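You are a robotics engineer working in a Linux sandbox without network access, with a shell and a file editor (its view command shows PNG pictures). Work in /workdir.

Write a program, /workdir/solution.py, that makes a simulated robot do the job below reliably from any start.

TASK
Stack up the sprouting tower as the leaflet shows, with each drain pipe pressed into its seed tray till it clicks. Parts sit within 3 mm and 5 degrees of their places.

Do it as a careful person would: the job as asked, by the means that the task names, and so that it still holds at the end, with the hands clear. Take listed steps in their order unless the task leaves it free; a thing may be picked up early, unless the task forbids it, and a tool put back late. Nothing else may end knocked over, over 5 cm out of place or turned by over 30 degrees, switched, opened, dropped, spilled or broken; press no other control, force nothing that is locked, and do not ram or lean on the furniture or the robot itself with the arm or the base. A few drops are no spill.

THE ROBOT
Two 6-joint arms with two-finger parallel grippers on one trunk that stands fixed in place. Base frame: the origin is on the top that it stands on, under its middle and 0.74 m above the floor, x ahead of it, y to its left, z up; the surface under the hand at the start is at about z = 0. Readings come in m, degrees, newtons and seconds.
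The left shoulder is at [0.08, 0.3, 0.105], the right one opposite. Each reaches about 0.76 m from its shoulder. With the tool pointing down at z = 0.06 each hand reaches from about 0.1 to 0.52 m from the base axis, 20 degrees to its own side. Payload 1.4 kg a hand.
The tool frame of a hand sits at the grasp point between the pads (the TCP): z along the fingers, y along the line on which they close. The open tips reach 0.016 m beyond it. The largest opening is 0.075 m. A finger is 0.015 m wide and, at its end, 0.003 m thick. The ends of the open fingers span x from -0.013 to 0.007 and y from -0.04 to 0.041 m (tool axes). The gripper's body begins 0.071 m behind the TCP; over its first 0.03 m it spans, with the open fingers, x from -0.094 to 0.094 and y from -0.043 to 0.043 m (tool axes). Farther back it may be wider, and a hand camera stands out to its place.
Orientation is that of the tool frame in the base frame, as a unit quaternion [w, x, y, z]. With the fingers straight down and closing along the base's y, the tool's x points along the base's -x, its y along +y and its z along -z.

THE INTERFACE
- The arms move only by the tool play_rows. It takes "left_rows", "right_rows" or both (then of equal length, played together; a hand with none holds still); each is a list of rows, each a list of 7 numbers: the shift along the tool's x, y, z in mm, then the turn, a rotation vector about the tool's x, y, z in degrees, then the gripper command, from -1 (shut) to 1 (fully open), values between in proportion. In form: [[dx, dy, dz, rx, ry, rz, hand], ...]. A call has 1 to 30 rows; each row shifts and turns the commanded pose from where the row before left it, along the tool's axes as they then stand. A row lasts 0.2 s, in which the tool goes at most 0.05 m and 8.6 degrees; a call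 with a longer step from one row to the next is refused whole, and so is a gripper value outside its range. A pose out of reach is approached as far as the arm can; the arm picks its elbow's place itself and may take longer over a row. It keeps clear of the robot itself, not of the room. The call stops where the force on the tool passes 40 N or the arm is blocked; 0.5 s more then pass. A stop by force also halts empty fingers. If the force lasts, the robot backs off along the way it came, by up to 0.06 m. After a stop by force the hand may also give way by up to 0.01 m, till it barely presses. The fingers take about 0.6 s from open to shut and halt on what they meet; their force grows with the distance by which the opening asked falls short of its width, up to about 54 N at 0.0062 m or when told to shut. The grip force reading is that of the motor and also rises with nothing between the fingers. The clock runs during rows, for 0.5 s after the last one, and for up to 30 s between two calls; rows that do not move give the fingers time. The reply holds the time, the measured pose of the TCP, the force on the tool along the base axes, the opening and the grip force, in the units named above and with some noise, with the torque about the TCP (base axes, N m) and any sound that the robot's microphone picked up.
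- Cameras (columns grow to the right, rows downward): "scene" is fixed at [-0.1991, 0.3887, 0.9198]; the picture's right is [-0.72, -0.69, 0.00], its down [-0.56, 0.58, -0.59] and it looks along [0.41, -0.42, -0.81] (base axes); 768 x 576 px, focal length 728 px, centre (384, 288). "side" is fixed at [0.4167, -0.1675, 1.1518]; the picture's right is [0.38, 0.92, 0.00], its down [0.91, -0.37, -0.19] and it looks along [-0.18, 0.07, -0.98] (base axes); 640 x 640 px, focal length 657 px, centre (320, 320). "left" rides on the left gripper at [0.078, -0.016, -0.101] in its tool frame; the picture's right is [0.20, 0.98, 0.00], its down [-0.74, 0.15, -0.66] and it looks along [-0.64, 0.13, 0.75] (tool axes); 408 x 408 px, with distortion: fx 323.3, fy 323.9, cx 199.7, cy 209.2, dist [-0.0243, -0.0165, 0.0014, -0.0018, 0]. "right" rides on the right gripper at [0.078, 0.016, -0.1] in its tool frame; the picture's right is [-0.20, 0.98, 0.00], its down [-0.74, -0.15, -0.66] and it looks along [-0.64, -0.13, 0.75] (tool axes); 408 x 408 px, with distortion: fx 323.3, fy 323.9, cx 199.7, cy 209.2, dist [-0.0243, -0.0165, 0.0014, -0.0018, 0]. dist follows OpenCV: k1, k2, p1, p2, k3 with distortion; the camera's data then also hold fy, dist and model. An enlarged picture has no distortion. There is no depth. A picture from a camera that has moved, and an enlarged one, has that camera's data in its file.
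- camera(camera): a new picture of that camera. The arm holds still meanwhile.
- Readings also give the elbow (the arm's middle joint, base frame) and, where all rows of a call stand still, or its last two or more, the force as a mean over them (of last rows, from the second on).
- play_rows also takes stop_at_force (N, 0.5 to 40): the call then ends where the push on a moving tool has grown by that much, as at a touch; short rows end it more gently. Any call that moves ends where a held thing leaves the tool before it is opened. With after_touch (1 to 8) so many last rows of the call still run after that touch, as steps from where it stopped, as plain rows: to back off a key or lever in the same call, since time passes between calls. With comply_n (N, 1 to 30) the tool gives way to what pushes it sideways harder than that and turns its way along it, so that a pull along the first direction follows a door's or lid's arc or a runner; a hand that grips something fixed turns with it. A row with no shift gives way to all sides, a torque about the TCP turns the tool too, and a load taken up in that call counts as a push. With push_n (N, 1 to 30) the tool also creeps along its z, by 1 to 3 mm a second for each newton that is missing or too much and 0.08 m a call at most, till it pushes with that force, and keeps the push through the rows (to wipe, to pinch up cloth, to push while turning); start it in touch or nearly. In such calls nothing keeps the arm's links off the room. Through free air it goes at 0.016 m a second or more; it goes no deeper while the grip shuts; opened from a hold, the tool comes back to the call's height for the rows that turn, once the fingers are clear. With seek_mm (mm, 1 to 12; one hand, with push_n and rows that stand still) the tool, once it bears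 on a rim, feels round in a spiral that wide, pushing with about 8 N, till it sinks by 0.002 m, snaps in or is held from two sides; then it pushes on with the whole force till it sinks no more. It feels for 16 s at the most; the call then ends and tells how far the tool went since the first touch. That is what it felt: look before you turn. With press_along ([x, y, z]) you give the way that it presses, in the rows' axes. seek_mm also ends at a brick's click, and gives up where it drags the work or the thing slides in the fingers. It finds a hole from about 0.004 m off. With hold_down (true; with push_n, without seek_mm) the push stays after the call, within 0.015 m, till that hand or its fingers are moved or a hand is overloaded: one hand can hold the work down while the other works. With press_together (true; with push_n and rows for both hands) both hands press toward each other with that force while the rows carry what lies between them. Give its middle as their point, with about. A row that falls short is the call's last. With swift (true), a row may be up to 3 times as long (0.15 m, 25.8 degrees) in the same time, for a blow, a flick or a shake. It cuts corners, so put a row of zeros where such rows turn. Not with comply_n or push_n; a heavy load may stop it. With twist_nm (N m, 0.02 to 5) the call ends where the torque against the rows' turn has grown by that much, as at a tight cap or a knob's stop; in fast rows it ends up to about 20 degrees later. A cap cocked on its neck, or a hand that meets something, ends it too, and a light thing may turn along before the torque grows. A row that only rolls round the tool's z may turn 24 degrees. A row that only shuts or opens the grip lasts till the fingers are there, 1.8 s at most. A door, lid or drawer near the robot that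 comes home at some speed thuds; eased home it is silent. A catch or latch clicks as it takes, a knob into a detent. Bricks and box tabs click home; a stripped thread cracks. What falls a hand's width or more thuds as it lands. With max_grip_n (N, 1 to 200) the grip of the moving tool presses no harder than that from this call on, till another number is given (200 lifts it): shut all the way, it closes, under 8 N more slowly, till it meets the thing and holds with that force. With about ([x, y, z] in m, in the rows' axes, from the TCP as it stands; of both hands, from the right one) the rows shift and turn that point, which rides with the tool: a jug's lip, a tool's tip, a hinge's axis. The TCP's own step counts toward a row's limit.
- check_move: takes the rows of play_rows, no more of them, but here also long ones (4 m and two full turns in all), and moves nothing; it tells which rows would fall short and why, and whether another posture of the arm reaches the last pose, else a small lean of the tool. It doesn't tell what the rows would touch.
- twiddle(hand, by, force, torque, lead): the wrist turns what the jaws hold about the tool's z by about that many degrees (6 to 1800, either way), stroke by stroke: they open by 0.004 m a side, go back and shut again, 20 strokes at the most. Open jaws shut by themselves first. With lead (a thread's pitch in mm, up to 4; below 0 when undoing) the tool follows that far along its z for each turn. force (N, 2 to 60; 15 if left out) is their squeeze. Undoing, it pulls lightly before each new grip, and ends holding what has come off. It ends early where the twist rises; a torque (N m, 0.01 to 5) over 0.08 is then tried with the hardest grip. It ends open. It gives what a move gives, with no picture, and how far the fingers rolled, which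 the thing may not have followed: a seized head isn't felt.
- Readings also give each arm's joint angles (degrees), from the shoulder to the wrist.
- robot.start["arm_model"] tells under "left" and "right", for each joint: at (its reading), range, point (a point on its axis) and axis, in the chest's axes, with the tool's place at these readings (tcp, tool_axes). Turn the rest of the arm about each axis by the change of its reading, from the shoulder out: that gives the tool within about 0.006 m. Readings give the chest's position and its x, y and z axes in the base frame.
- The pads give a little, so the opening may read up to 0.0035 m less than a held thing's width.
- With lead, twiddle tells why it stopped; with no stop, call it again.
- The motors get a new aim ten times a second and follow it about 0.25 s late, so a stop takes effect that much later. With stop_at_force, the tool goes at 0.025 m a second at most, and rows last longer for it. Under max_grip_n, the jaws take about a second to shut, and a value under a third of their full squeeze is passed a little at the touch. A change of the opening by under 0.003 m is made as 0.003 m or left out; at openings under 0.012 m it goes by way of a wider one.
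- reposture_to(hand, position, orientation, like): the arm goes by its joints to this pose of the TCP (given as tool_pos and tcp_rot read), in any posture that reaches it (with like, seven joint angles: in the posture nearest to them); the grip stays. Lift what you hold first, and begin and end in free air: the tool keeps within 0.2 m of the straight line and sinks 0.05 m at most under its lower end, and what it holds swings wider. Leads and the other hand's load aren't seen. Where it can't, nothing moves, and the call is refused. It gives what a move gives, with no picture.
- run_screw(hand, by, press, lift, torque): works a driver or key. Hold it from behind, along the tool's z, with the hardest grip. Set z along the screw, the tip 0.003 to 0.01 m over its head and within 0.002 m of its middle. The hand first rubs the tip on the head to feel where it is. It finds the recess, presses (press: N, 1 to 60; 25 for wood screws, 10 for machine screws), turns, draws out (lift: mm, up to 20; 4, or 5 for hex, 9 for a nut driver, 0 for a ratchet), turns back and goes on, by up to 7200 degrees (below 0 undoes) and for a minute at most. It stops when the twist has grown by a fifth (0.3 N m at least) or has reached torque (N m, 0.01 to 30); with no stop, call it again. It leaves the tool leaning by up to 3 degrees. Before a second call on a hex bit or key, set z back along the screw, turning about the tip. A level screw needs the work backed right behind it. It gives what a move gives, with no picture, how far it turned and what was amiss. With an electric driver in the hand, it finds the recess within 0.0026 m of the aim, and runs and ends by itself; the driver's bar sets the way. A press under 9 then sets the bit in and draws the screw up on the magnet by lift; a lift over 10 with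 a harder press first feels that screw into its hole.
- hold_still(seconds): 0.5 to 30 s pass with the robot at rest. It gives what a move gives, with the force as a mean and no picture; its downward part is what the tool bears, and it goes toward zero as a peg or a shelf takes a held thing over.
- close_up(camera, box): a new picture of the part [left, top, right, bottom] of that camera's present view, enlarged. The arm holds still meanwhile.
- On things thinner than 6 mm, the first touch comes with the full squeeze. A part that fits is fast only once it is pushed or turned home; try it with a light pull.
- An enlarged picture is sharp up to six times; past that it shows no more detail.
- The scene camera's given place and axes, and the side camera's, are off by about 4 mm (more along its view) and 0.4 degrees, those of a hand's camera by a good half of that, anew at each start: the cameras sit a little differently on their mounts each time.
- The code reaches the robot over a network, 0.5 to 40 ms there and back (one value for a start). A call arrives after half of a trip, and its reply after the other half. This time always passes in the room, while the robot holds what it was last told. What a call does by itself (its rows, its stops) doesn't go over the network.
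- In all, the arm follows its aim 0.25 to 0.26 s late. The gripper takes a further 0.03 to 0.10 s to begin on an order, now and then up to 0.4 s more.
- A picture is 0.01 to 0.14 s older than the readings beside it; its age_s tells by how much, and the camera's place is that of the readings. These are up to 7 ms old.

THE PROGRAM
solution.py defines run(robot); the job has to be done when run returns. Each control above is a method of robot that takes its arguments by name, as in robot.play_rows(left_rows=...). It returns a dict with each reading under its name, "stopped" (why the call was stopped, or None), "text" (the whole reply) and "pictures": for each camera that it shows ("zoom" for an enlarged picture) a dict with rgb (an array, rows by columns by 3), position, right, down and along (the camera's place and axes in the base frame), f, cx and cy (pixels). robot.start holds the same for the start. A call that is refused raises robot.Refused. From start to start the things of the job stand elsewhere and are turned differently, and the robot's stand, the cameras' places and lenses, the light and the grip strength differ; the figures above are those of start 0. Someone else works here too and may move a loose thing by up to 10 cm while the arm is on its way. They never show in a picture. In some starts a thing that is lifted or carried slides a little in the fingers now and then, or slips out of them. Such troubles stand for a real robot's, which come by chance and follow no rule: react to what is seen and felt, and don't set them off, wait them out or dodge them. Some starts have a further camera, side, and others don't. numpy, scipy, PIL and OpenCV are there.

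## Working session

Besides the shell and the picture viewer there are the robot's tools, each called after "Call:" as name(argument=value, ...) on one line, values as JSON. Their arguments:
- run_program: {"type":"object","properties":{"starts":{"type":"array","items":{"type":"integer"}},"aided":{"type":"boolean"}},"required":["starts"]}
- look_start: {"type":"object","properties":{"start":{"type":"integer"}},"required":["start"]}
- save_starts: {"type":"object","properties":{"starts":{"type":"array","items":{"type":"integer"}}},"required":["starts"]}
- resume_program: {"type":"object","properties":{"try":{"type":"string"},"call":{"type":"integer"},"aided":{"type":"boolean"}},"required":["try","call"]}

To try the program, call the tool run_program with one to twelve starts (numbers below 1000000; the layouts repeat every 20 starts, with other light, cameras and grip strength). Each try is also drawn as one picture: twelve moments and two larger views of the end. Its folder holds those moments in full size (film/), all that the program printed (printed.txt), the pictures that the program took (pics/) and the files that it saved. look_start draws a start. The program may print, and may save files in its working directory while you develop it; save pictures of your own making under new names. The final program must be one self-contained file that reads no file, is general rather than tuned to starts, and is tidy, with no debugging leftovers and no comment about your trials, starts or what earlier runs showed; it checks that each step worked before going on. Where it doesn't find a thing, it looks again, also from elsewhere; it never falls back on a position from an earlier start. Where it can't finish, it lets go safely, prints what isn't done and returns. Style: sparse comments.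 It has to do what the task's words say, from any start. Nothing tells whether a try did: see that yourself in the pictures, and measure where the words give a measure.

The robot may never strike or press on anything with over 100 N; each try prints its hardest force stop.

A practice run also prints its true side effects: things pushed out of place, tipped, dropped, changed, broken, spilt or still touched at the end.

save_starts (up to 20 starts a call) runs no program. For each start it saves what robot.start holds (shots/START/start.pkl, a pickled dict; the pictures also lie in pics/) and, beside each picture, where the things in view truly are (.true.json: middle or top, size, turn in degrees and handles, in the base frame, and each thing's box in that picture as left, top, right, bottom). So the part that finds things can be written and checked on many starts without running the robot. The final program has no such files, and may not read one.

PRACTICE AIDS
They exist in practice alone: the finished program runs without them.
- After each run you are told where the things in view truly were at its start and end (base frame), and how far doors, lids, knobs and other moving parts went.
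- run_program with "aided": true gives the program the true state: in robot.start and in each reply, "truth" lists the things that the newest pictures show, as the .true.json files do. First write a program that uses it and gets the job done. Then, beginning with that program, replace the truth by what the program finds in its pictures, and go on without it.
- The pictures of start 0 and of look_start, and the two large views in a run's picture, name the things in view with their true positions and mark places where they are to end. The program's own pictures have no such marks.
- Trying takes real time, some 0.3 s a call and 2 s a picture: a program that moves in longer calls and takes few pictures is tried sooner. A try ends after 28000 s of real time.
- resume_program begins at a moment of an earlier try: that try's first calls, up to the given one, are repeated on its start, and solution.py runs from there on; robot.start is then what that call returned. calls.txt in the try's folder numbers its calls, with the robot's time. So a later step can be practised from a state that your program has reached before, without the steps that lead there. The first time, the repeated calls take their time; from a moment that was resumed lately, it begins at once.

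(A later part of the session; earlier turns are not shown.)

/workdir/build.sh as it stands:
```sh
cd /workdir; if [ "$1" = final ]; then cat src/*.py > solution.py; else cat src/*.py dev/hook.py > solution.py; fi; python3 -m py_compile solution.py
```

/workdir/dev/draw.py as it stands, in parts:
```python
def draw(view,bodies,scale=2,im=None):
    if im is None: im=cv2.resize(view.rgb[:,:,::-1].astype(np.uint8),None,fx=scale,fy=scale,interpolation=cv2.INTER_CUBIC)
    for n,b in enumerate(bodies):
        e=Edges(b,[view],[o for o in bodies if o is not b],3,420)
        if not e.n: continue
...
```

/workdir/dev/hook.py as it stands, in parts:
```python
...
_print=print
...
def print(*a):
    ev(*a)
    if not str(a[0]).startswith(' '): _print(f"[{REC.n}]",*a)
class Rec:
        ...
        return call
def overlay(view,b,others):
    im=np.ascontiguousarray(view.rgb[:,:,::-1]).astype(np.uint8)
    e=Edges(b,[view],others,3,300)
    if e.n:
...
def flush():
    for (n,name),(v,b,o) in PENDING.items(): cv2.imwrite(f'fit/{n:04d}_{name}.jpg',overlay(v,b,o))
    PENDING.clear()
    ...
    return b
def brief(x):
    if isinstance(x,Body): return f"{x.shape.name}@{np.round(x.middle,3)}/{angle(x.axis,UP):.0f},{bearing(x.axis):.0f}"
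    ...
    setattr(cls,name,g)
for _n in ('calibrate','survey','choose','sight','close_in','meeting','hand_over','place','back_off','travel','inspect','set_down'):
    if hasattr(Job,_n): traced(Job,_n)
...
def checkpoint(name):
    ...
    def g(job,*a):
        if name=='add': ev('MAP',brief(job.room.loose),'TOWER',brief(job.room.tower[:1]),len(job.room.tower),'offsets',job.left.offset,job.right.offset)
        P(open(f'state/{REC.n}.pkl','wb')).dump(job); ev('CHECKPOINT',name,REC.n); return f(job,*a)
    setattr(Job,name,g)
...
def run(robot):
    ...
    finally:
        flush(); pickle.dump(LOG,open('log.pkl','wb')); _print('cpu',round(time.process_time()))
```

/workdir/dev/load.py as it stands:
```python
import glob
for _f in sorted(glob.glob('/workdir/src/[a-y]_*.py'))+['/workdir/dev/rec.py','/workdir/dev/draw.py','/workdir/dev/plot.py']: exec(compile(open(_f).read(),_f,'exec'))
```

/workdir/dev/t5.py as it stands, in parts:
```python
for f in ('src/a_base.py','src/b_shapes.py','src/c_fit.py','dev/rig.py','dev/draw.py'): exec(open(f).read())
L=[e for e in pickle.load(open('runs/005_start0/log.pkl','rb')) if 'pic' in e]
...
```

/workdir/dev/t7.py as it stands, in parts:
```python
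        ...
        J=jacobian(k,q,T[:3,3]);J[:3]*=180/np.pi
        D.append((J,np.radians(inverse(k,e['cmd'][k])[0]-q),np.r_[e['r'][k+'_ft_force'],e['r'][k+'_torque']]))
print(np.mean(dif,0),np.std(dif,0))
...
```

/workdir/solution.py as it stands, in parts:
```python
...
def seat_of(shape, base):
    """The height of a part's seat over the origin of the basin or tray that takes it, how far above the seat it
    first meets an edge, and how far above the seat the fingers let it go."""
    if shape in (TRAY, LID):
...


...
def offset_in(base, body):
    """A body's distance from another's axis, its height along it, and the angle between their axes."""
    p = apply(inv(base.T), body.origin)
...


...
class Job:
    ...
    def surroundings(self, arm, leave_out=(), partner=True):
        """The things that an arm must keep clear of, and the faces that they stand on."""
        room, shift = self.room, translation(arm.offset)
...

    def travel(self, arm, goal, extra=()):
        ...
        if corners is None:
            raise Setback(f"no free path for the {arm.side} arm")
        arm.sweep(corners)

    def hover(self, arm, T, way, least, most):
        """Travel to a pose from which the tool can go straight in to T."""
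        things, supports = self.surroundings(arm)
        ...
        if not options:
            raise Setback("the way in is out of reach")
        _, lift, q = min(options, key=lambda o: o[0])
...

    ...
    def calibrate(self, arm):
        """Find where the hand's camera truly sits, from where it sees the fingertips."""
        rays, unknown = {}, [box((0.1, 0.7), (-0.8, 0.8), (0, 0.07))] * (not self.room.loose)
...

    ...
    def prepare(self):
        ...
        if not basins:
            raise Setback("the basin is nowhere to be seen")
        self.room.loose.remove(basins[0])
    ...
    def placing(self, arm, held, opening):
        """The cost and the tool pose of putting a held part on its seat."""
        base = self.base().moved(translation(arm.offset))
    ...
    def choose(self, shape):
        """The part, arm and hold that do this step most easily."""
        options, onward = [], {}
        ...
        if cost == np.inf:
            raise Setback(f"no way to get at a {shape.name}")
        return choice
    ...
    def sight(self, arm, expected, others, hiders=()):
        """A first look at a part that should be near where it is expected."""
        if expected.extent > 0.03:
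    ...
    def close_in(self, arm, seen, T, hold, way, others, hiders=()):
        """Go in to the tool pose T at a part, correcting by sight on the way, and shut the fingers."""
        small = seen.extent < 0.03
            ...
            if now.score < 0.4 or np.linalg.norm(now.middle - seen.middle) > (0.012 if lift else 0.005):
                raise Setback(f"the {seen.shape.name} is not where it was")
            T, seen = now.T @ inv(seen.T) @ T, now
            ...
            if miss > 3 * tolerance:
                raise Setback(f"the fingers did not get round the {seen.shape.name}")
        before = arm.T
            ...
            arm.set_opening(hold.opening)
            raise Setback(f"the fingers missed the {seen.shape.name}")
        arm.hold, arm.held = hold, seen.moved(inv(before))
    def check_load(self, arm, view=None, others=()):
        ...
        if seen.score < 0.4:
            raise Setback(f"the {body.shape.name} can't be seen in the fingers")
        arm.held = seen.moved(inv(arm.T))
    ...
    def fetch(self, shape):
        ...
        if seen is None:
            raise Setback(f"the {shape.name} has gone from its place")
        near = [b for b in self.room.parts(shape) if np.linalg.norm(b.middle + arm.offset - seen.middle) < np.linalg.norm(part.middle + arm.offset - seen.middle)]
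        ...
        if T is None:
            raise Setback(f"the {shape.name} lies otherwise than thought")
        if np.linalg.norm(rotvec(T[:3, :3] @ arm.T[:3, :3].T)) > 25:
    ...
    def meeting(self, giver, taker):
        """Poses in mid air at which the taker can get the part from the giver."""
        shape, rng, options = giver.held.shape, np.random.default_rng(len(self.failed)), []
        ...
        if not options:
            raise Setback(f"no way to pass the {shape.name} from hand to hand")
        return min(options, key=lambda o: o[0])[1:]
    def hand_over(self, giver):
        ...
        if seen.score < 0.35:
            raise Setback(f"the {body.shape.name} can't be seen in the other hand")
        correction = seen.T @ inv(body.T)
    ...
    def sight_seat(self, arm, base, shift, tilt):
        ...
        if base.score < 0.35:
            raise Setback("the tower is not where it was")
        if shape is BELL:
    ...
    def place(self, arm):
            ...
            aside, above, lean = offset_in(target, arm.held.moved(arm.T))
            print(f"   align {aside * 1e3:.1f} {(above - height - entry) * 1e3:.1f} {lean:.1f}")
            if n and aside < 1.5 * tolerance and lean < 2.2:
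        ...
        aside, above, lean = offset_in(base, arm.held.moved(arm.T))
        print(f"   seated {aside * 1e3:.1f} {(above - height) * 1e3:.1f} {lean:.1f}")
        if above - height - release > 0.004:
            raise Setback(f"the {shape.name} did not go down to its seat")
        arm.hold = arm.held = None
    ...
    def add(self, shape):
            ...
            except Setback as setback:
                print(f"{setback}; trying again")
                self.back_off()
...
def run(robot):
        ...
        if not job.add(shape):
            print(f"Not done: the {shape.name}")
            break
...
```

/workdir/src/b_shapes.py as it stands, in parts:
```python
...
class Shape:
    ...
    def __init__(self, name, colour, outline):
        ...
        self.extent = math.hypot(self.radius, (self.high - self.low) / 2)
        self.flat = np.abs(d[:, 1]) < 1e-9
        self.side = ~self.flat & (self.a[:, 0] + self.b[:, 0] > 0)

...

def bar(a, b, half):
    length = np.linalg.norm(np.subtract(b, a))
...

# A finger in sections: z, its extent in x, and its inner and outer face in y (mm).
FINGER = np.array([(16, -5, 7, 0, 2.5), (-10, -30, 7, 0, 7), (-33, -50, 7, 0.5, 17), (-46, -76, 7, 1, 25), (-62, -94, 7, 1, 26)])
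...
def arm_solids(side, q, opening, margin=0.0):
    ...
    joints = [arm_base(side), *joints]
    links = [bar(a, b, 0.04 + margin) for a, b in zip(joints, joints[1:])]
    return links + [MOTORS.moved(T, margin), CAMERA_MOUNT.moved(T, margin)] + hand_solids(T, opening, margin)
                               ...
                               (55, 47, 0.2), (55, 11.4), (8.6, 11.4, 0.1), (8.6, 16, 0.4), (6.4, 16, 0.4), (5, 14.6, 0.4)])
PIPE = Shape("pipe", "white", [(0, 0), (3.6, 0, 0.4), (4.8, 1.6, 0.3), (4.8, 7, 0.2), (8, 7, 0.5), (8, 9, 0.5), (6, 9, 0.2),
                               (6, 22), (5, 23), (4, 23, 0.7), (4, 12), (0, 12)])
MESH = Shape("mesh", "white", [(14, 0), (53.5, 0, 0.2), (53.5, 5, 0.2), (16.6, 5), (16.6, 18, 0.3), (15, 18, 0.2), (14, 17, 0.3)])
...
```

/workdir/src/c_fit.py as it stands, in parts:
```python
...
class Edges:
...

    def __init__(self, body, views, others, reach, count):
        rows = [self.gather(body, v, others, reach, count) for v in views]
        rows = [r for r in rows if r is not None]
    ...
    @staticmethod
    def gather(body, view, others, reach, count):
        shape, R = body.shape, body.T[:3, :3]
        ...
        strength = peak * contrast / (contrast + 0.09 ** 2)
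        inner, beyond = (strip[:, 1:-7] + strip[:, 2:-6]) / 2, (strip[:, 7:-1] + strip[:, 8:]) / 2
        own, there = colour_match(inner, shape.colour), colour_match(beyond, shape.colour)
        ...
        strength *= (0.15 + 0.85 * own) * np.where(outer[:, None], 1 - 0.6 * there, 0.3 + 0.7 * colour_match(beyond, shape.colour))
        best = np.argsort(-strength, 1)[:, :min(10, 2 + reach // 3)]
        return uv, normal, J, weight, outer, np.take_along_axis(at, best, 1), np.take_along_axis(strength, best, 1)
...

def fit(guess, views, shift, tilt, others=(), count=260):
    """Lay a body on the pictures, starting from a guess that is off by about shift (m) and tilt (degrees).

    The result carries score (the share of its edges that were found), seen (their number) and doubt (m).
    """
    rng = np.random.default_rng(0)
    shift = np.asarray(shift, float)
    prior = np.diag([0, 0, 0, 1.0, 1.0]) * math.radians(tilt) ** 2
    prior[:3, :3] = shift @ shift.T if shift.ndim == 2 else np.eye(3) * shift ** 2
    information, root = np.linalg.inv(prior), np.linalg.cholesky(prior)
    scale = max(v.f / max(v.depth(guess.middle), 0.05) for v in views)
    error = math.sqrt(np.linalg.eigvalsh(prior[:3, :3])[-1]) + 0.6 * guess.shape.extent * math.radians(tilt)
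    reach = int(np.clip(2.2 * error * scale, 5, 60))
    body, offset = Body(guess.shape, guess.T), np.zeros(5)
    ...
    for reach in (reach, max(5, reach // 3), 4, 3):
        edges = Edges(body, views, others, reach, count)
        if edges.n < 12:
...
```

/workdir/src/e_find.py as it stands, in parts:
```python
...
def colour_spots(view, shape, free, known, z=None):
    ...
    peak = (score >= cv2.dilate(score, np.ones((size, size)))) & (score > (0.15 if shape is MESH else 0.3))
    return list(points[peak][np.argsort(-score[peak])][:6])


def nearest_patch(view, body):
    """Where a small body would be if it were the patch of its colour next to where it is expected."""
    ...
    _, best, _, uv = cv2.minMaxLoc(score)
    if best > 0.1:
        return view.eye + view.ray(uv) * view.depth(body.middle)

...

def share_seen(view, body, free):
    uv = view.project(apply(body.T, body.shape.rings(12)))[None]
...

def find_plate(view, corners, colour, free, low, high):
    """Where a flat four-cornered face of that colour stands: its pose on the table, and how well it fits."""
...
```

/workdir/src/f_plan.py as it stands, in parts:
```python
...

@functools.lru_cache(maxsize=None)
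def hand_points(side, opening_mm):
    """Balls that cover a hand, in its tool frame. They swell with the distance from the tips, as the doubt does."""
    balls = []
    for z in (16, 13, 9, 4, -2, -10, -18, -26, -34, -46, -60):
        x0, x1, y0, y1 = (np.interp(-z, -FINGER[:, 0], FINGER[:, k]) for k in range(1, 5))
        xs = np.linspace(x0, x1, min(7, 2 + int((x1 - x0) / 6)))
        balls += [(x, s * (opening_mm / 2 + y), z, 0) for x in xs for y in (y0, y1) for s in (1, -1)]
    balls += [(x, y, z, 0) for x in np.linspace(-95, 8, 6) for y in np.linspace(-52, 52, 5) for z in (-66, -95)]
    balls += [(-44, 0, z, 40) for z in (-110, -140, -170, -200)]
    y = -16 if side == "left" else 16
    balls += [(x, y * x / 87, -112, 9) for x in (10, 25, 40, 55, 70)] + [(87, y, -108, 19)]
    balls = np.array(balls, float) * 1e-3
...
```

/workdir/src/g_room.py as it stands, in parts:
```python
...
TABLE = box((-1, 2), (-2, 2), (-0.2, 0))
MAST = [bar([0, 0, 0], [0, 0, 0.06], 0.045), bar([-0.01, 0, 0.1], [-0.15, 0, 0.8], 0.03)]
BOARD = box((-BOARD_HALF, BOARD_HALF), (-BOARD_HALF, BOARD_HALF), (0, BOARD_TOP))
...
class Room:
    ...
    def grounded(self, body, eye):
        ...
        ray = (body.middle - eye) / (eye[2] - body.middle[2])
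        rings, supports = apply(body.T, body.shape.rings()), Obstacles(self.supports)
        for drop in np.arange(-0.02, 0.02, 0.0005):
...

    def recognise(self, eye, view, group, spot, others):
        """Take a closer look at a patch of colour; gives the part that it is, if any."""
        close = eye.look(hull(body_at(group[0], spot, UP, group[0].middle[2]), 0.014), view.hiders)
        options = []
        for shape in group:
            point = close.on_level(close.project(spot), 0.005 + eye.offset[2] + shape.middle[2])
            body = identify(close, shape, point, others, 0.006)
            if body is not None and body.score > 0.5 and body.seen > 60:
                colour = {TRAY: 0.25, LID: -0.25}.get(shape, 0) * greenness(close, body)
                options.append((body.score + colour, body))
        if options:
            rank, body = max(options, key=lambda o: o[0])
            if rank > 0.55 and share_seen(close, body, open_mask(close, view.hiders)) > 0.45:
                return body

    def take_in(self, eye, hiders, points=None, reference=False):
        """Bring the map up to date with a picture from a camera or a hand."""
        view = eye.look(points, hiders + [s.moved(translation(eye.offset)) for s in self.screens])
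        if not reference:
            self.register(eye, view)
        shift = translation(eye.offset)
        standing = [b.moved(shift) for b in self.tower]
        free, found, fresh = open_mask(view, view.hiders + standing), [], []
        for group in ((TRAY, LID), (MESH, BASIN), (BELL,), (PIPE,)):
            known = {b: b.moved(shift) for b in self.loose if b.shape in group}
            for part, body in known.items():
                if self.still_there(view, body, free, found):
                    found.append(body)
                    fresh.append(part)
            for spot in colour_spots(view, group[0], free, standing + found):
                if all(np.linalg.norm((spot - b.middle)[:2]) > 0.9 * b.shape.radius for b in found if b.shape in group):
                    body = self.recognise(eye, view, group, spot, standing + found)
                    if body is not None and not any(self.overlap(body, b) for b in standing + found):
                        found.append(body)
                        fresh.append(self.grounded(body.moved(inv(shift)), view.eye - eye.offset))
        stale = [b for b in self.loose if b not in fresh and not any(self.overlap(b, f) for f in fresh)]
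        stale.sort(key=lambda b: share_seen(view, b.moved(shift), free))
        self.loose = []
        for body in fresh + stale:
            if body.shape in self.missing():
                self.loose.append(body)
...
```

View /tmp/m.png

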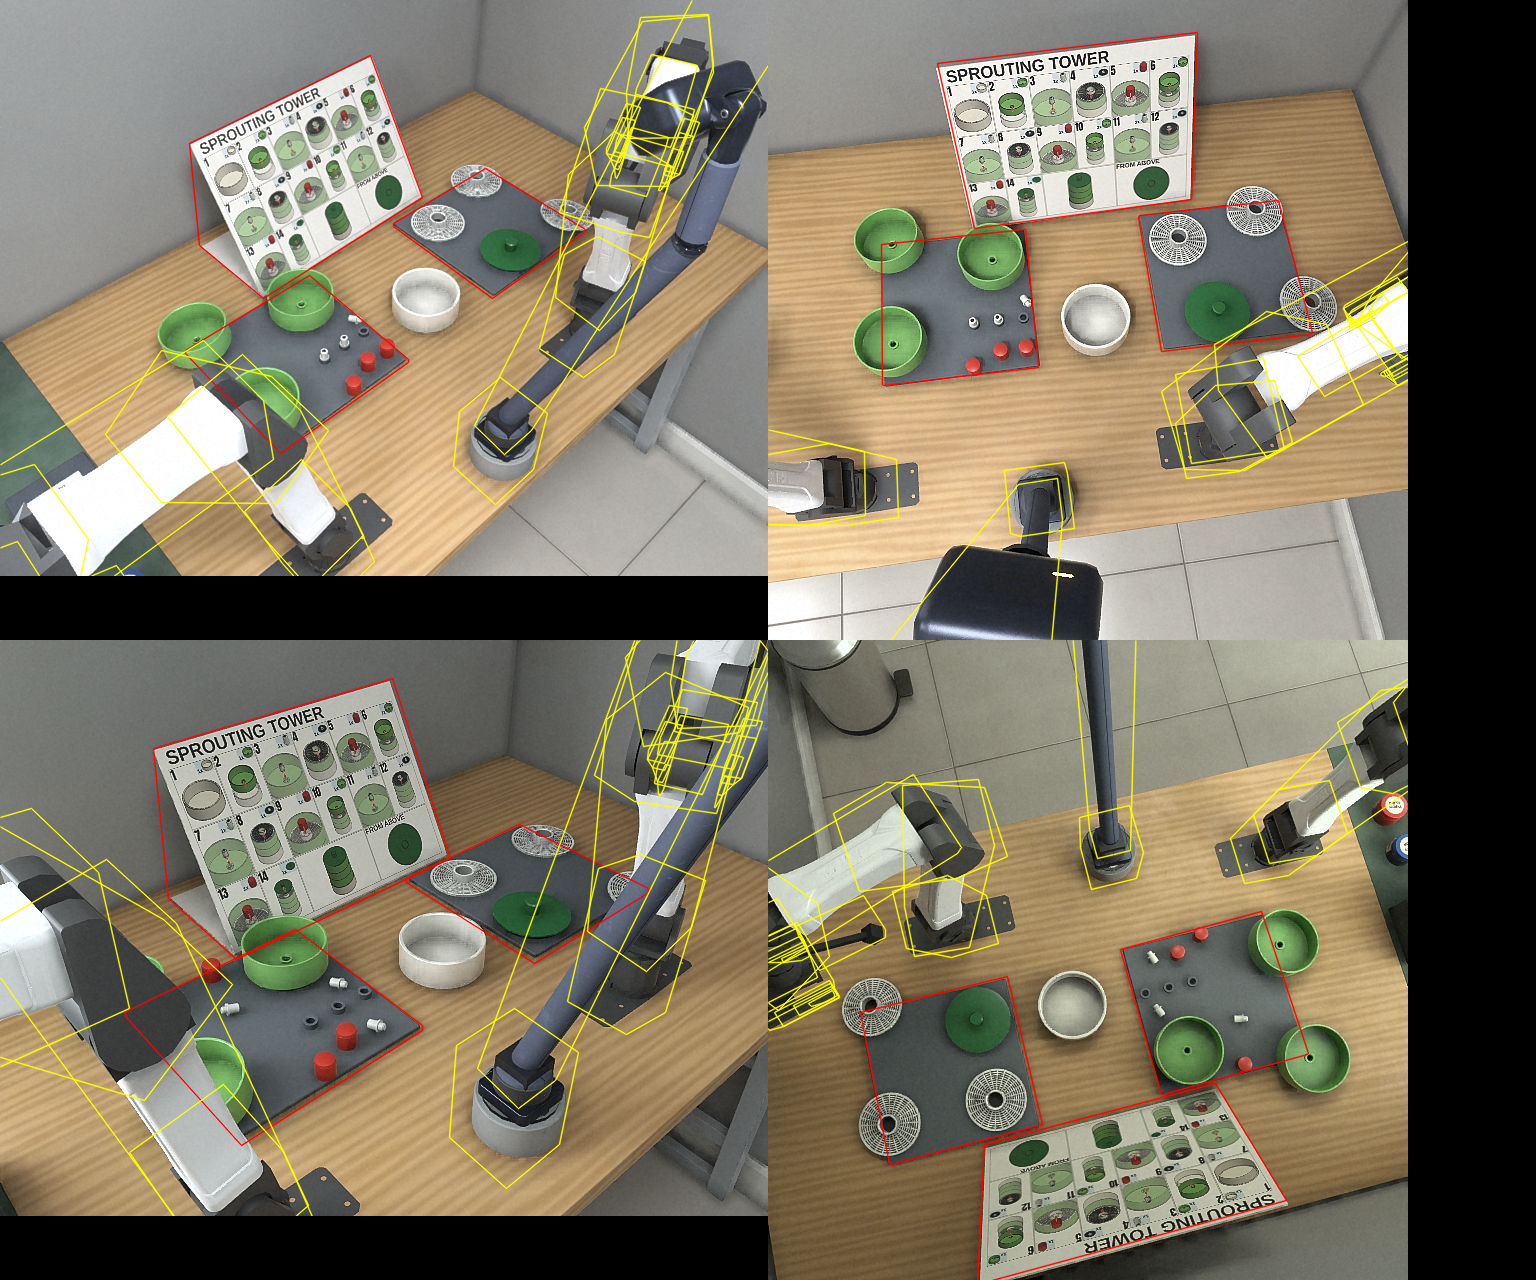

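```bash
cd /workdir && python3 - <<'E'
import re
s=open('src/c_fit.py').read()
s=s.replace('''    def __init__(self, body, views, others, reach, count):
        rows = [self.gather(body, v, others, reach, count) for v in views]''','''    def __init__(self, body, views, others, reach, count, plain=False):
        rows = [self.gather(body, v, others, reach, count, plain) for v in views]''')
s=s.replace('def gather(body, view, others, reach, count):','def gather(body, view, others, reach, count, plain):')
old=s[s.index("        inner, beyond = (strip"):s.index("        best = np.argsort(-strength")]
s=s.replace(old,"        if not plain:\n"+"".join("    "+l+"\n" for l in old.splitlines()))
s=s.replace('''def fit(guess, views, shift, tilt, others=(), count=260):
    """Lay a body on the pictures, starting from a guess that is off by about shift (m) and tilt (degrees).

    The result carries score (the share of its edges that were found), seen (their number) and doubt (m).
    """
    rng = np.random.default_rng(0)
    shift = np.asarray(shift, float)
    prior = np.diag([0, 0, 0, 1.0, 1.0]) * math.radians(tilt) ** 2
    prior[:3, :3] = shift @ shift.T if shift.ndim == 2 else np.eye(3) * shift ** 2
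    information, root = np.linalg.inv(prior), np.linalg.cholesky(prior)
    scale = max(v.f / max(v.depth(guess.middle), 0.05) for v in views)
    error = math.sqrt(np.linalg.eigvalsh(prior[:3, :3])[-1]) + 0.6 * guess.shape.extent * math.radians(tilt)
''','''def fit(guess, views, shift, tilt, others=(), plain=False, count=260):
    """Lay a body on the pictures, starting from a guess that is off by about shift (m) and tilt (degrees).

    Either may be a matrix whose columns are the errors to expect. A plain fit goes by edges of any colour.
    The result carries score (the share of its edges that were found), seen (their number) and doubt (m).
    """
    rng, prior = np.random.default_rng(0), np.zeros((5, 5))
    shift, tilt = np.dot(np.eye(3), shift), np.radians(np.dot(guess.T[:3, :2].T, tilt))
    prior[:3, :3], prior[3:, 3:] = shift @ shift.T, tilt @ tilt.T
    information, root = np.linalg.inv(prior), np.linalg.cholesky(prior)
    scale = max(v.f / max(v.depth(guess.middle), 0.05) for v in views)
    error = np.linalg.norm(shift, 2) + 0.6 * guess.shape.extent * np.linalg.norm(tilt, 2)
''')
s=s.replace("edges = Edges(body, views, others, reach, count)","edges = Edges(body, views, others, reach, count, plain)")
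open('src/c_fit.py','w').write(s)
s=open('dev/draw.py').read()
s=s.replace("def draw(view,bodies,scale=2,im=None):","def draw(view,bodies,scale=2,im=None,plain=False,others=()):").replace("if o is not b],3,420)","if o is not b]+list(others),3,420,plain)")
open('dev/draw.py','w').write(s)
E
cat > dev/dims2.py <<'E'
exec(open('/workdir/dev/run.py').read())
R=Run('008_start26');job=R.state(227);arm=job.right
mk=lambda rp,cp,cz,hp,tf,rf,rt,ct,tz,ri:Shape('pipe','white',[(0,0),(rp-cp,0,0.4),(rp,cz,0.3),(rp,hp,0.2),(rf,hp,0.5),(rf,hp+tf,0.5),(rt,hp+tf,0.3),(rt,23-tz,0.3),(rt-ct,23,0.5),(ri,23,0.7),(ri,12),(0,12)])
p0=dict(rp=4.8,cp=1.2,cz=1.6,hp=7,tf=2,rf=8,rt=6,ct=1,tz=1.2,ri=3.5);keys=list(p0);x=np.array([p0[k] for k in keys],float)
D=[]
R2=R
for n in (212,218,221,224,227,230,233,263):
    v=R.hand_view(n,arm,0.0003)
    g=job.right.held.moved(arm.T) if n>=224 else body_at(PIPE,[0.3225,0.044,0.023],UP,0.0115)
    D.append((v,g,n<227))
def oth(b,s): return [Body(SOCKET,b.T@translation([0,0,-0.0021]))] if s else []
B=[max([fit(fit(Body(mk(*x),g.T),[v],s,3,plain=True),[v],0.001,2,plain=True) for s in (0.001,0.002,0.003)],key=lambda b:b.score) for v,g,_ in D]
def ev(x):
    sh=mk(*x);out=[]
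    for (v,_,s),b in zip(D,B):
        bb=Body(sh,b.T);e=Edges(bb,[v],oth(bb,s),6,500,True);sc,xx,H=e.polish(np.zeros(5),np.diag([1e5]*3+[100]*2),np.zeros(5));nb=nudged(bb,xx)
        nb.score=(e.weight*(e.strength*np.exp(-0.5*((e.at-(e.J@xx)[:,None])/1.3)**2)).max(1)).sum()/e.weight.sum();out.append(nb)
    return np.mean([b.score for b in out]),out
best,B=ev(x)
for st in (0.3,0.2,0.1,0.1,0.05):
    for i in range(len(x)):
        if keys[i]=='rf': continue
        for d in (st,-st,2*st,-2*st):
            y=x.copy();y[i]+=d
            s,b=ev(y)
            if s>best+1e-3: best,B,x=s,b,y
print(round(best,3),dict(zip(keys,np.round(x,2).tolist())),[round(b.score,2) for b in B])
for (v,_,s),b in zip(D,B): h=b.moved(inv(v.T@inv(arm.mount)));print(h.middle*1e3,h.axis)
grid([draw(v,[b],2,bright(v),True,oth(b,s))[150:750,150:650] for (v,_,s),b in zip(D,B)][2:],3,'/tmp/m.png')
E
python3 dev/dims2.py
```

```text
0.827 {'rp': 4.8, 'cp': 1.4, 'cz': 1.6, 'hp': 7.0, 'tf': 2.0, 'rf': 8.0, 'rt': 5.95, 'ct': 0.95, 'tz': 1.1, 'ri': 3.55} [np.float64(0.83), np.float64(0.8), np.float64(0.88), np.float64(0.87), np.float64(0.82), np.float64(0.79), np.float64(0.79), np.float64(0.83)]
[ 4.398 -0.788 48.287] [-0.189 -0.005 -0.982]
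[ 5.314 -1.449 33.836] [-0.203  0.005 -0.979]
[-0.641  1.58  17.792] [-0.201 -0.003 -0.98 ]
[ 0.156  0.572 17.427] [-0.205  0.003 -0.979]
[-0.452 -0.375 17.568] [-0.218 -0.003 -0.976]
[-0.714 -0.331 17.88 ] [-0.218 -0.008 -0.976]
[-0.577 -0.308 17.516] [-0.206 -0.008 -0.979]
[-0.626 -0.36  17.703] [-0.218 -0.005 -0.976]
```

View /tmp/m.png

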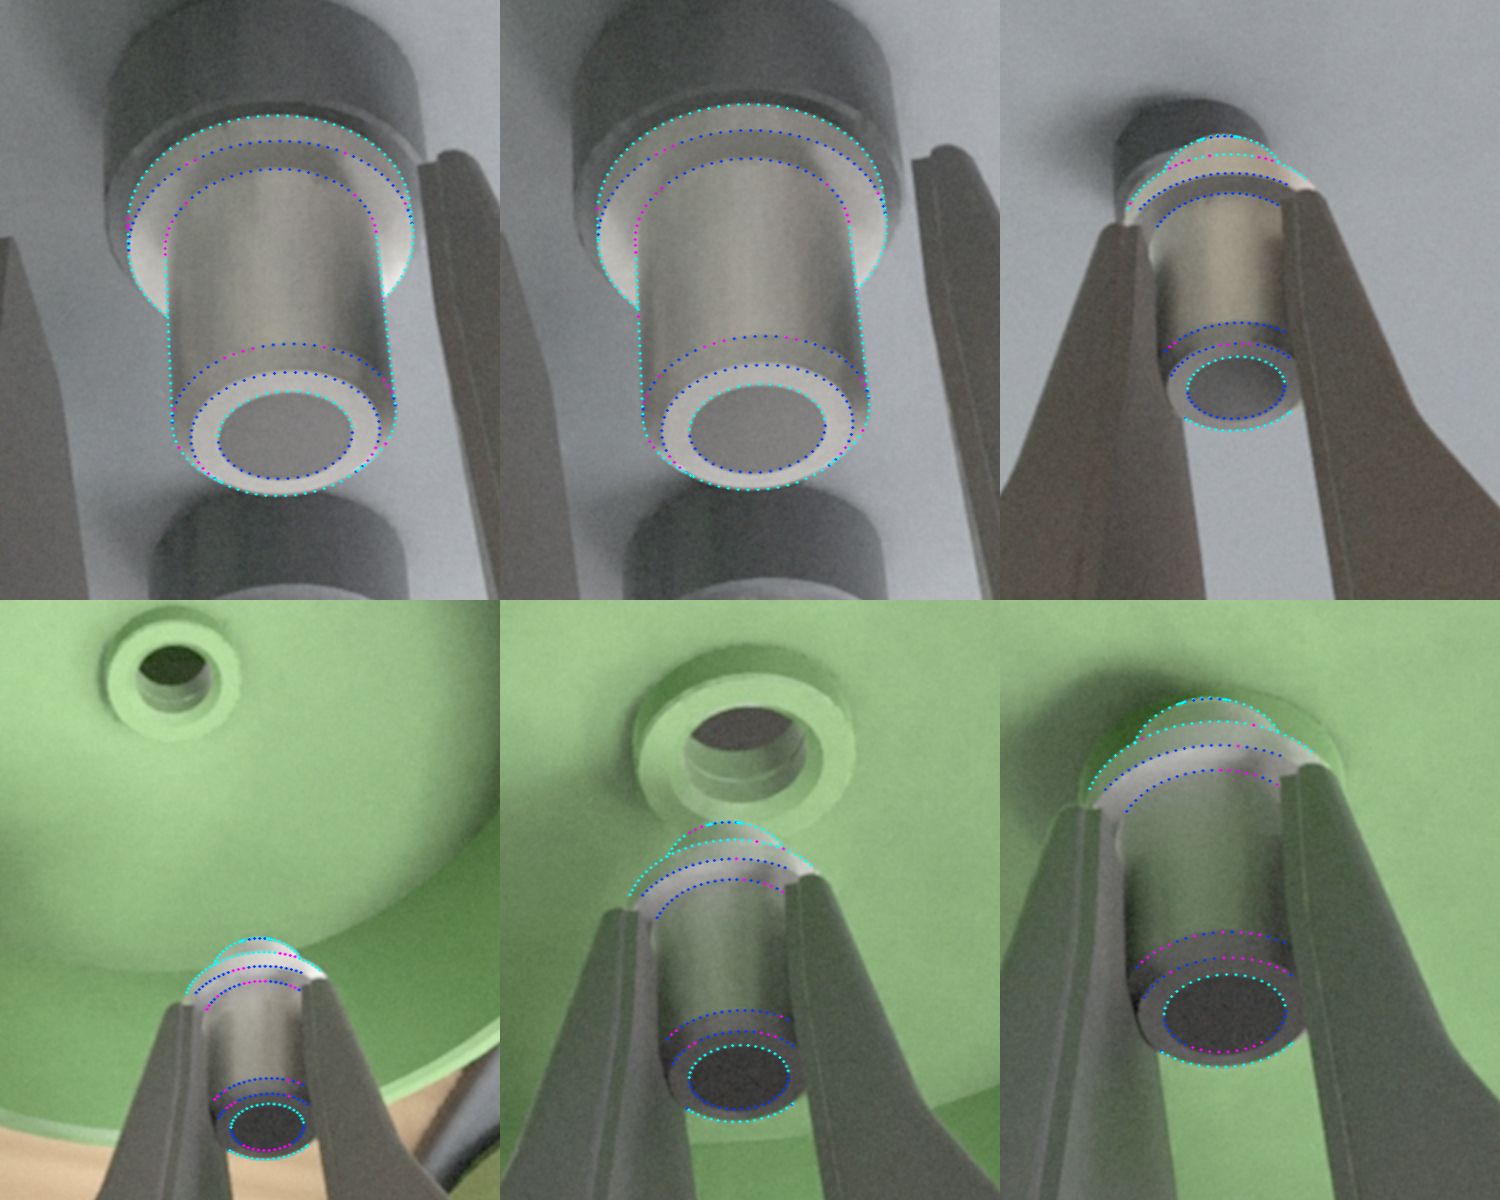

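```bash
cd /workdir && python3 - <<'E'
s=open('src/b_shapes.py').read()
s=s.replace('''PIPE = Shape("pipe", "white", [(0, 0), (3.6, 0, 0.4), (4.8, 1.6, 0.3), (4.8, 7, 0.2), (8, 7, 0.5), (8, 9, 0.5), (6, 9, 0.2),
                               (6, 22), (5, 23), (4, 23, 0.7), (4, 12), (0, 12)])''','''PIPE = Shape("pipe", "white", [(0, 0), (3.4, 0, 0.4), (4.8, 1.6, 0.3), (4.8, 7, 0.2), (8, 7, 0.5), (8, 9, 0.5), (6, 9, 0.3),
                               (6, 21.9, 0.15), (5, 23, 0.3), (3.55, 23, 0.7), (3.55, 12), (0, 12)])''')
a=s.index('def bar(');b=s.index('# A finger in sections')
s=s[:a]+'''@functools.lru_cache(maxsize=None)
def rod(length, radius):
    rings = ((-0.9 * radius, 0.55), (-0.3 * radius, 1.08), (length + 0.3 * radius, 1.08), (length + 0.9 * radius, 0.55))
    return Convex([heading(a) * radius * r + UP * z for z, r in rings for a in range(0, 360, 45)])


def bar(a, b, radius):
    d = np.subtract(b, a)
    return rod(round(math.sqrt(d @ d), 3), radius).moved(pose(turn_onto(UP, d), a))


'''+s[b:]
s=s.replace("links = [bar(a, b, 0.04 + margin) for a, b in zip(joints, joints[1:])]","links = [bar(a, b, 0.042 + margin) for a, b in zip(joints, joints[1:])]")
s=s.replace('''        self.flat = np.abs(d[:, 1]) < 1e-9
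''','''        self.small = self.extent < 0.03
        self.flat = np.abs(d[:, 1]) < 1e-9
''')
open('src/b_shapes.py','w').write(s)

s=open('src/c_fit.py').read()
s+='''

def track(body, views, shift, tilt, others=()):
    """A fit from a good guess. The glossy pipe takes on the colours round it, so these don't count for it."""
    return fit(body, views, shift, tilt, others, body.shape is PIPE)


def refind(body, view, others=(), shifts=(0.006, 0.014)):
    return max((fit(fit(body, [view], s, 5, others), [view], 0.002, 2, others) for s in shifts), key=lambda b: b.score)
'''
open('src/c_fit.py','w').write(s)

s=open('src/e_find.py').read()
a=s.index('def share_seen');b=s.index('def find_plate')
s=s[:a]+'''def share_seen(view, body, others=()):
    points = apply(body.T, body.shape.rings(10))
    free = view.inside(view.project(points)) & (view.depth(points) > 0.03)
    for hider in [*view.hiders, *others]:
        if free.any():
            free[free] = hider.first_hit(view.eye, points[free]) > 1
    return free.mean()


'''+s[b:]
s=s.replace("def nearest_patch(view, body):","def nearest_patch(view, body, least=0.1):").replace("    if best > 0.1:\n","    if best > least:\n")
s=s.replace("np.argsort(-score[peak])][:6])","np.argsort(-score[peak])][:8])")
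open('src/e_find.py','w').write(s)

s=open('src/g_room.py').read()
s=s.replace("MAST = [bar([0, 0, 0], [0, 0, 0.06], 0.045), bar([-0.01, 0, 0.1], [-0.15, 0, 0.8], 0.03)]","CLUTTER = box((0.1, 0.7), (-0.8, 0.8), (0, 0.06))\nMAST = [bar([0, 0, 0], [0, 0, 0.06], 0.048), bar([-0.01, 0, 0.1], [-0.15, 0, 0.8], 0.033)]")
a=s.index('    def recognise')
s=s[:a]+'''    def recognise(self, eye, view, group, spot, others):
        """Take a closer look at a patch of colour; gives the part that it is, if any."""
        close = eye.look(hull(body_at(group[0], spot, UP, group[0].middle[2]), 0.014), view.hiders)
        options = []
        for shape in group:
            point = close.on_level(close.project(spot), 0.005 + eye.offset[2] + shape.middle[2])
            body = identify(close, shape, point, others, 0.006)
            if body is not None and body.score > 0.5 and body.seen > 60:
                colour = {TRAY: 0.25, LID: -0.25}.get(shape, 0) * greenness(close, body)
                options.append((body.score + colour, body))
        if options:
            rank, body = max(options, key=lambda o: o[0])
            if rank > 0.55 and share_seen(close, body) > 0.4:
                return body

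    def view(self, eye, hiders):
        return eye.look(None, hiders + [s.moved(translation(eye.offset)) for s in self.screens])

    def in_view(self, eye, view, parts, share):
        """Those of the parts that this view shows: each with its body there and what stands round it."""
        placed = {b: b.moved(translation(eye.offset)) for b in self.loose + self.tower}
        for part in parts:
            others = [body for b, body in placed.items() if b is not part and not b.shape.small]
            if share_seen(view, placed[part], others) > share:
                yield part, placed[part], others

    def register(self, eye, view, near=None):
        """Learn a camera's offset from the parts that it sees; with `near`, from those round that point."""
        offsets = []
        parts = [b for b in self.loose + self.tower[:len(self.tower) == 1] if near is not None or not b.shape.small]
        parts.sort(key=lambda b: 0 if near is None else np.linalg.norm(b.middle - near))
        for part, body, others in self.in_view(eye, view, parts, 0.55):
            if part.shape.small:
                middle = nearest_patch(view, body, 0.25)
            else:
                seen = fit(body, [view], np.diag([0.012, 0.012, 0.004]), 4, others)
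                middle = seen.middle if seen.score > 0.5 else None
            if middle is not None:
                offsets.append((middle - part.middle) * [1, 1, 0])
            if len(offsets) == 5:
                break
        if offsets:
            offsets = np.array(offsets)
            votes = np.exp(-0.5 * (cdist(offsets, offsets) / 0.008) ** 2)
            best = np.argmax(votes.sum(1) - 20 * np.linalg.norm(offsets - eye.offset, axis=1))
            eye.offset = np.clip(votes[best] @ offsets / votes[best].sum(), -0.035, 0.035)

    def forget_moved(self, eye, view):
        for part, body, others in list(self.in_view(eye, view, self.loose + self.tower[:len(self.tower) == 1], 0.65)):
            if part.shape.small:
                inside = silhouette(view, body) > 0
                there = colour_mask(view, part.shape.colour)[inside].mean() > 0.35
            else:
                seen = fit(body, [view], 0.004, 3, others)
                there = seen.score > 0.4 and np.linalg.norm(seen.middle - body.middle) < 0.012
            if not there:
                (self.loose if part in self.loose else self.tower).remove(part)

    def search(self, eye, view, wanted, slack=0.0):
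        """Add the wanted kinds of part that this view shows and the map lacks. The view may be off by `slack`."""
        shift = translation(eye.offset)
        for group in ((TRAY, LID), (MESH, BASIN), (BELL,), (PIPE,)):
            if not set(group) & set(wanted) & set(self.missing()):
                continue
            known = [b.moved(shift) for b in self.loose + self.tower]
            free = open_mask(view, view.hiders, -0.004 if group[0].colour == "white" else 0.02)
            for spot in colour_spots(view, group[0], free, known):
                guess = body_at(group[0], spot, UP, group[0].middle[2])
                if set(group) & set(self.missing()) and not any(b.shape in group and self.overlap(guess, b, slack) for b in known):
                    body = self.recognise(eye, view, group, spot, [b for b in known if not b.shape.small])
                    if body is not None and body.shape in self.missing() and not any(self.overlap(body, b, slack) for b in known):
                        known.append(body)
                        self.enter(self.grounded(body.moved(inv(shift)), view.eye - eye.offset))

    def enter(self, body):
        if body.shape is BASIN:
            self.tower = [body_at(BASIN, body.origin * [1, 1, 0])]
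        else:
            self.loose.append(body)

    @staticmethod
    def overlap(a, b, slack=0.0):
        near = 0.011 + slack * (a.shape is b.shape) if a.shape.small or b.shape.small else 0.06
        return np.linalg.norm(a.middle - b.middle) < near
'''
s=s.replace("rings, supports = apply(body.T, body.shape.rings()), Obstacles(self.supports)","rings, supports = apply(body.T, body.shape.rings()), Obstacles([TABLE] if body.shape is BASIN else self.supports)")
open('src/g_room.py','w').write(s)
E
cat > src/h_job.py <<'E'


# ---------------------------------------------------------------- the job

STEPS = [TRAY, PIPE, MESH, BELL] * 3 + [LID]
FOOT, FLOOR, BOSS, PLUG = 0.008, 0.0114, 0.016, 0.007
STIFFNESS = np.array([80.0, 80.0, 80.0, 10.0, 10.0, 10.0])


def seat_of(shape, base):
    """The height of a part's seat over the origin of the basin or tray that takes it, how far above the seat it
    first meets an edge, and how far above the seat the fingers let it go."""
    if shape in (TRAY, LID):
        return base.shape.high - FOOT, FOOT, 0.0
    return {PIPE: (BOSS - PLUG, PLUG, 0.0), MESH: (FLOOR, TRAY.high - FLOOR, 0.0), BELL: (FLOOR, 0.021, 0.0065)}[shape]


def carrying(a, b):
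    """The least motion that takes the body a to where b is."""
    R = turn_onto(a.axis, b.axis)
    return pose(R, b.origin - R @ a.origin)


def offset_in(base, body):
    """A body's distance from another's axis, its height along it, and the angle between their axes."""
    p = apply(inv(base.T), body.origin)
    return math.hypot(p[0], p[1]), p[2], angle(base.axis, body.axis)


def squared(held, hold):
    """A part's pose in the tool's frame, once the flat of the fingers has set it straight."""
    middle = [held.middle[0], hold.body.middle[1], held.middle[2]]
    return body_at(held.shape, middle, held.axis * [1, 0, 1], held.shape.middle[2])


def rest_posture(side, outward, radius=0.22, height=0.2, lean=20):
    yaw = outward if side == "left" else -outward
    return inverse(side, pose(tool_axes(yaw, lean), arm_base(side) + heading(yaw) * radius + UP * height))[0]


class Job:
    def __init__(self, robot):
        self.room = Room()
        self.left, self.right = Arm(robot, "left"), Arm(robot, "right")
        self.arms = [self.left, self.right]
        self.cameras = [Camera(robot, name) for name in ("scene", "side") if name in robot.start["pictures"]]
        self.rest = {arm: rest_posture(arm.side, 80) for arm in self.arms}
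        self.failed = []

    def other(self, arm):
        return self.left if arm is self.right else self.right

    @staticmethod
    def solids(arm, margin=0.0):
        return arm_solids(arm.side, arm.q, arm.opening, margin) + ([arm.held.moved(arm.T)] if arm.held else [])

    def surroundings(self, arm, leave_out=()):
        """The things that an arm must keep clear of, and the faces that they stand on."""
        room, shift = self.room, translation(arm.offset)
        things = [s.moved(shift) for s in room.fixtures + room.loose + room.tower if s not in leave_out]
        return things, [s.moved(shift) for s in room.supports]

    def obstacles(self, arm):
        """All that is in an arm's way. Loose things may have been moved, so it keeps above their height everywhere."""
        things, supports = self.surroundings(arm)
        return Obstacles(things + supports + self.solids(self.other(arm), 0.005) + [CLUTTER])

    def travel(self, arm, goal):
        corners = find_path(arm.side, arm.q, goal, arm.opening, arm.held, self.obstacles(arm))
        if corners is None:
            raise Setback(f"no free path for the {arm.side} arm")
        arm.sweep(corners)

    def hover(self, arm, T, way, least, most):
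        """Travel to a pose from which the tool can go straight in to T."""
        obstacles, options = self.obstacles(arm), []
        for lift in np.linspace(least, most, 5):
            above = within_reach(arm.side, shifted(T, way * lift))
            if above is not None:
                q = inverse(arm.side, above)[0]
                room = obstacles.clearance(arm_points(arm.side, q, arm.opening, arm.held), TRAVEL_ROOM)
                options.append((0.1 * lift - room, lift, q))
        if not options:
            raise Setback("the way in is out of reach")
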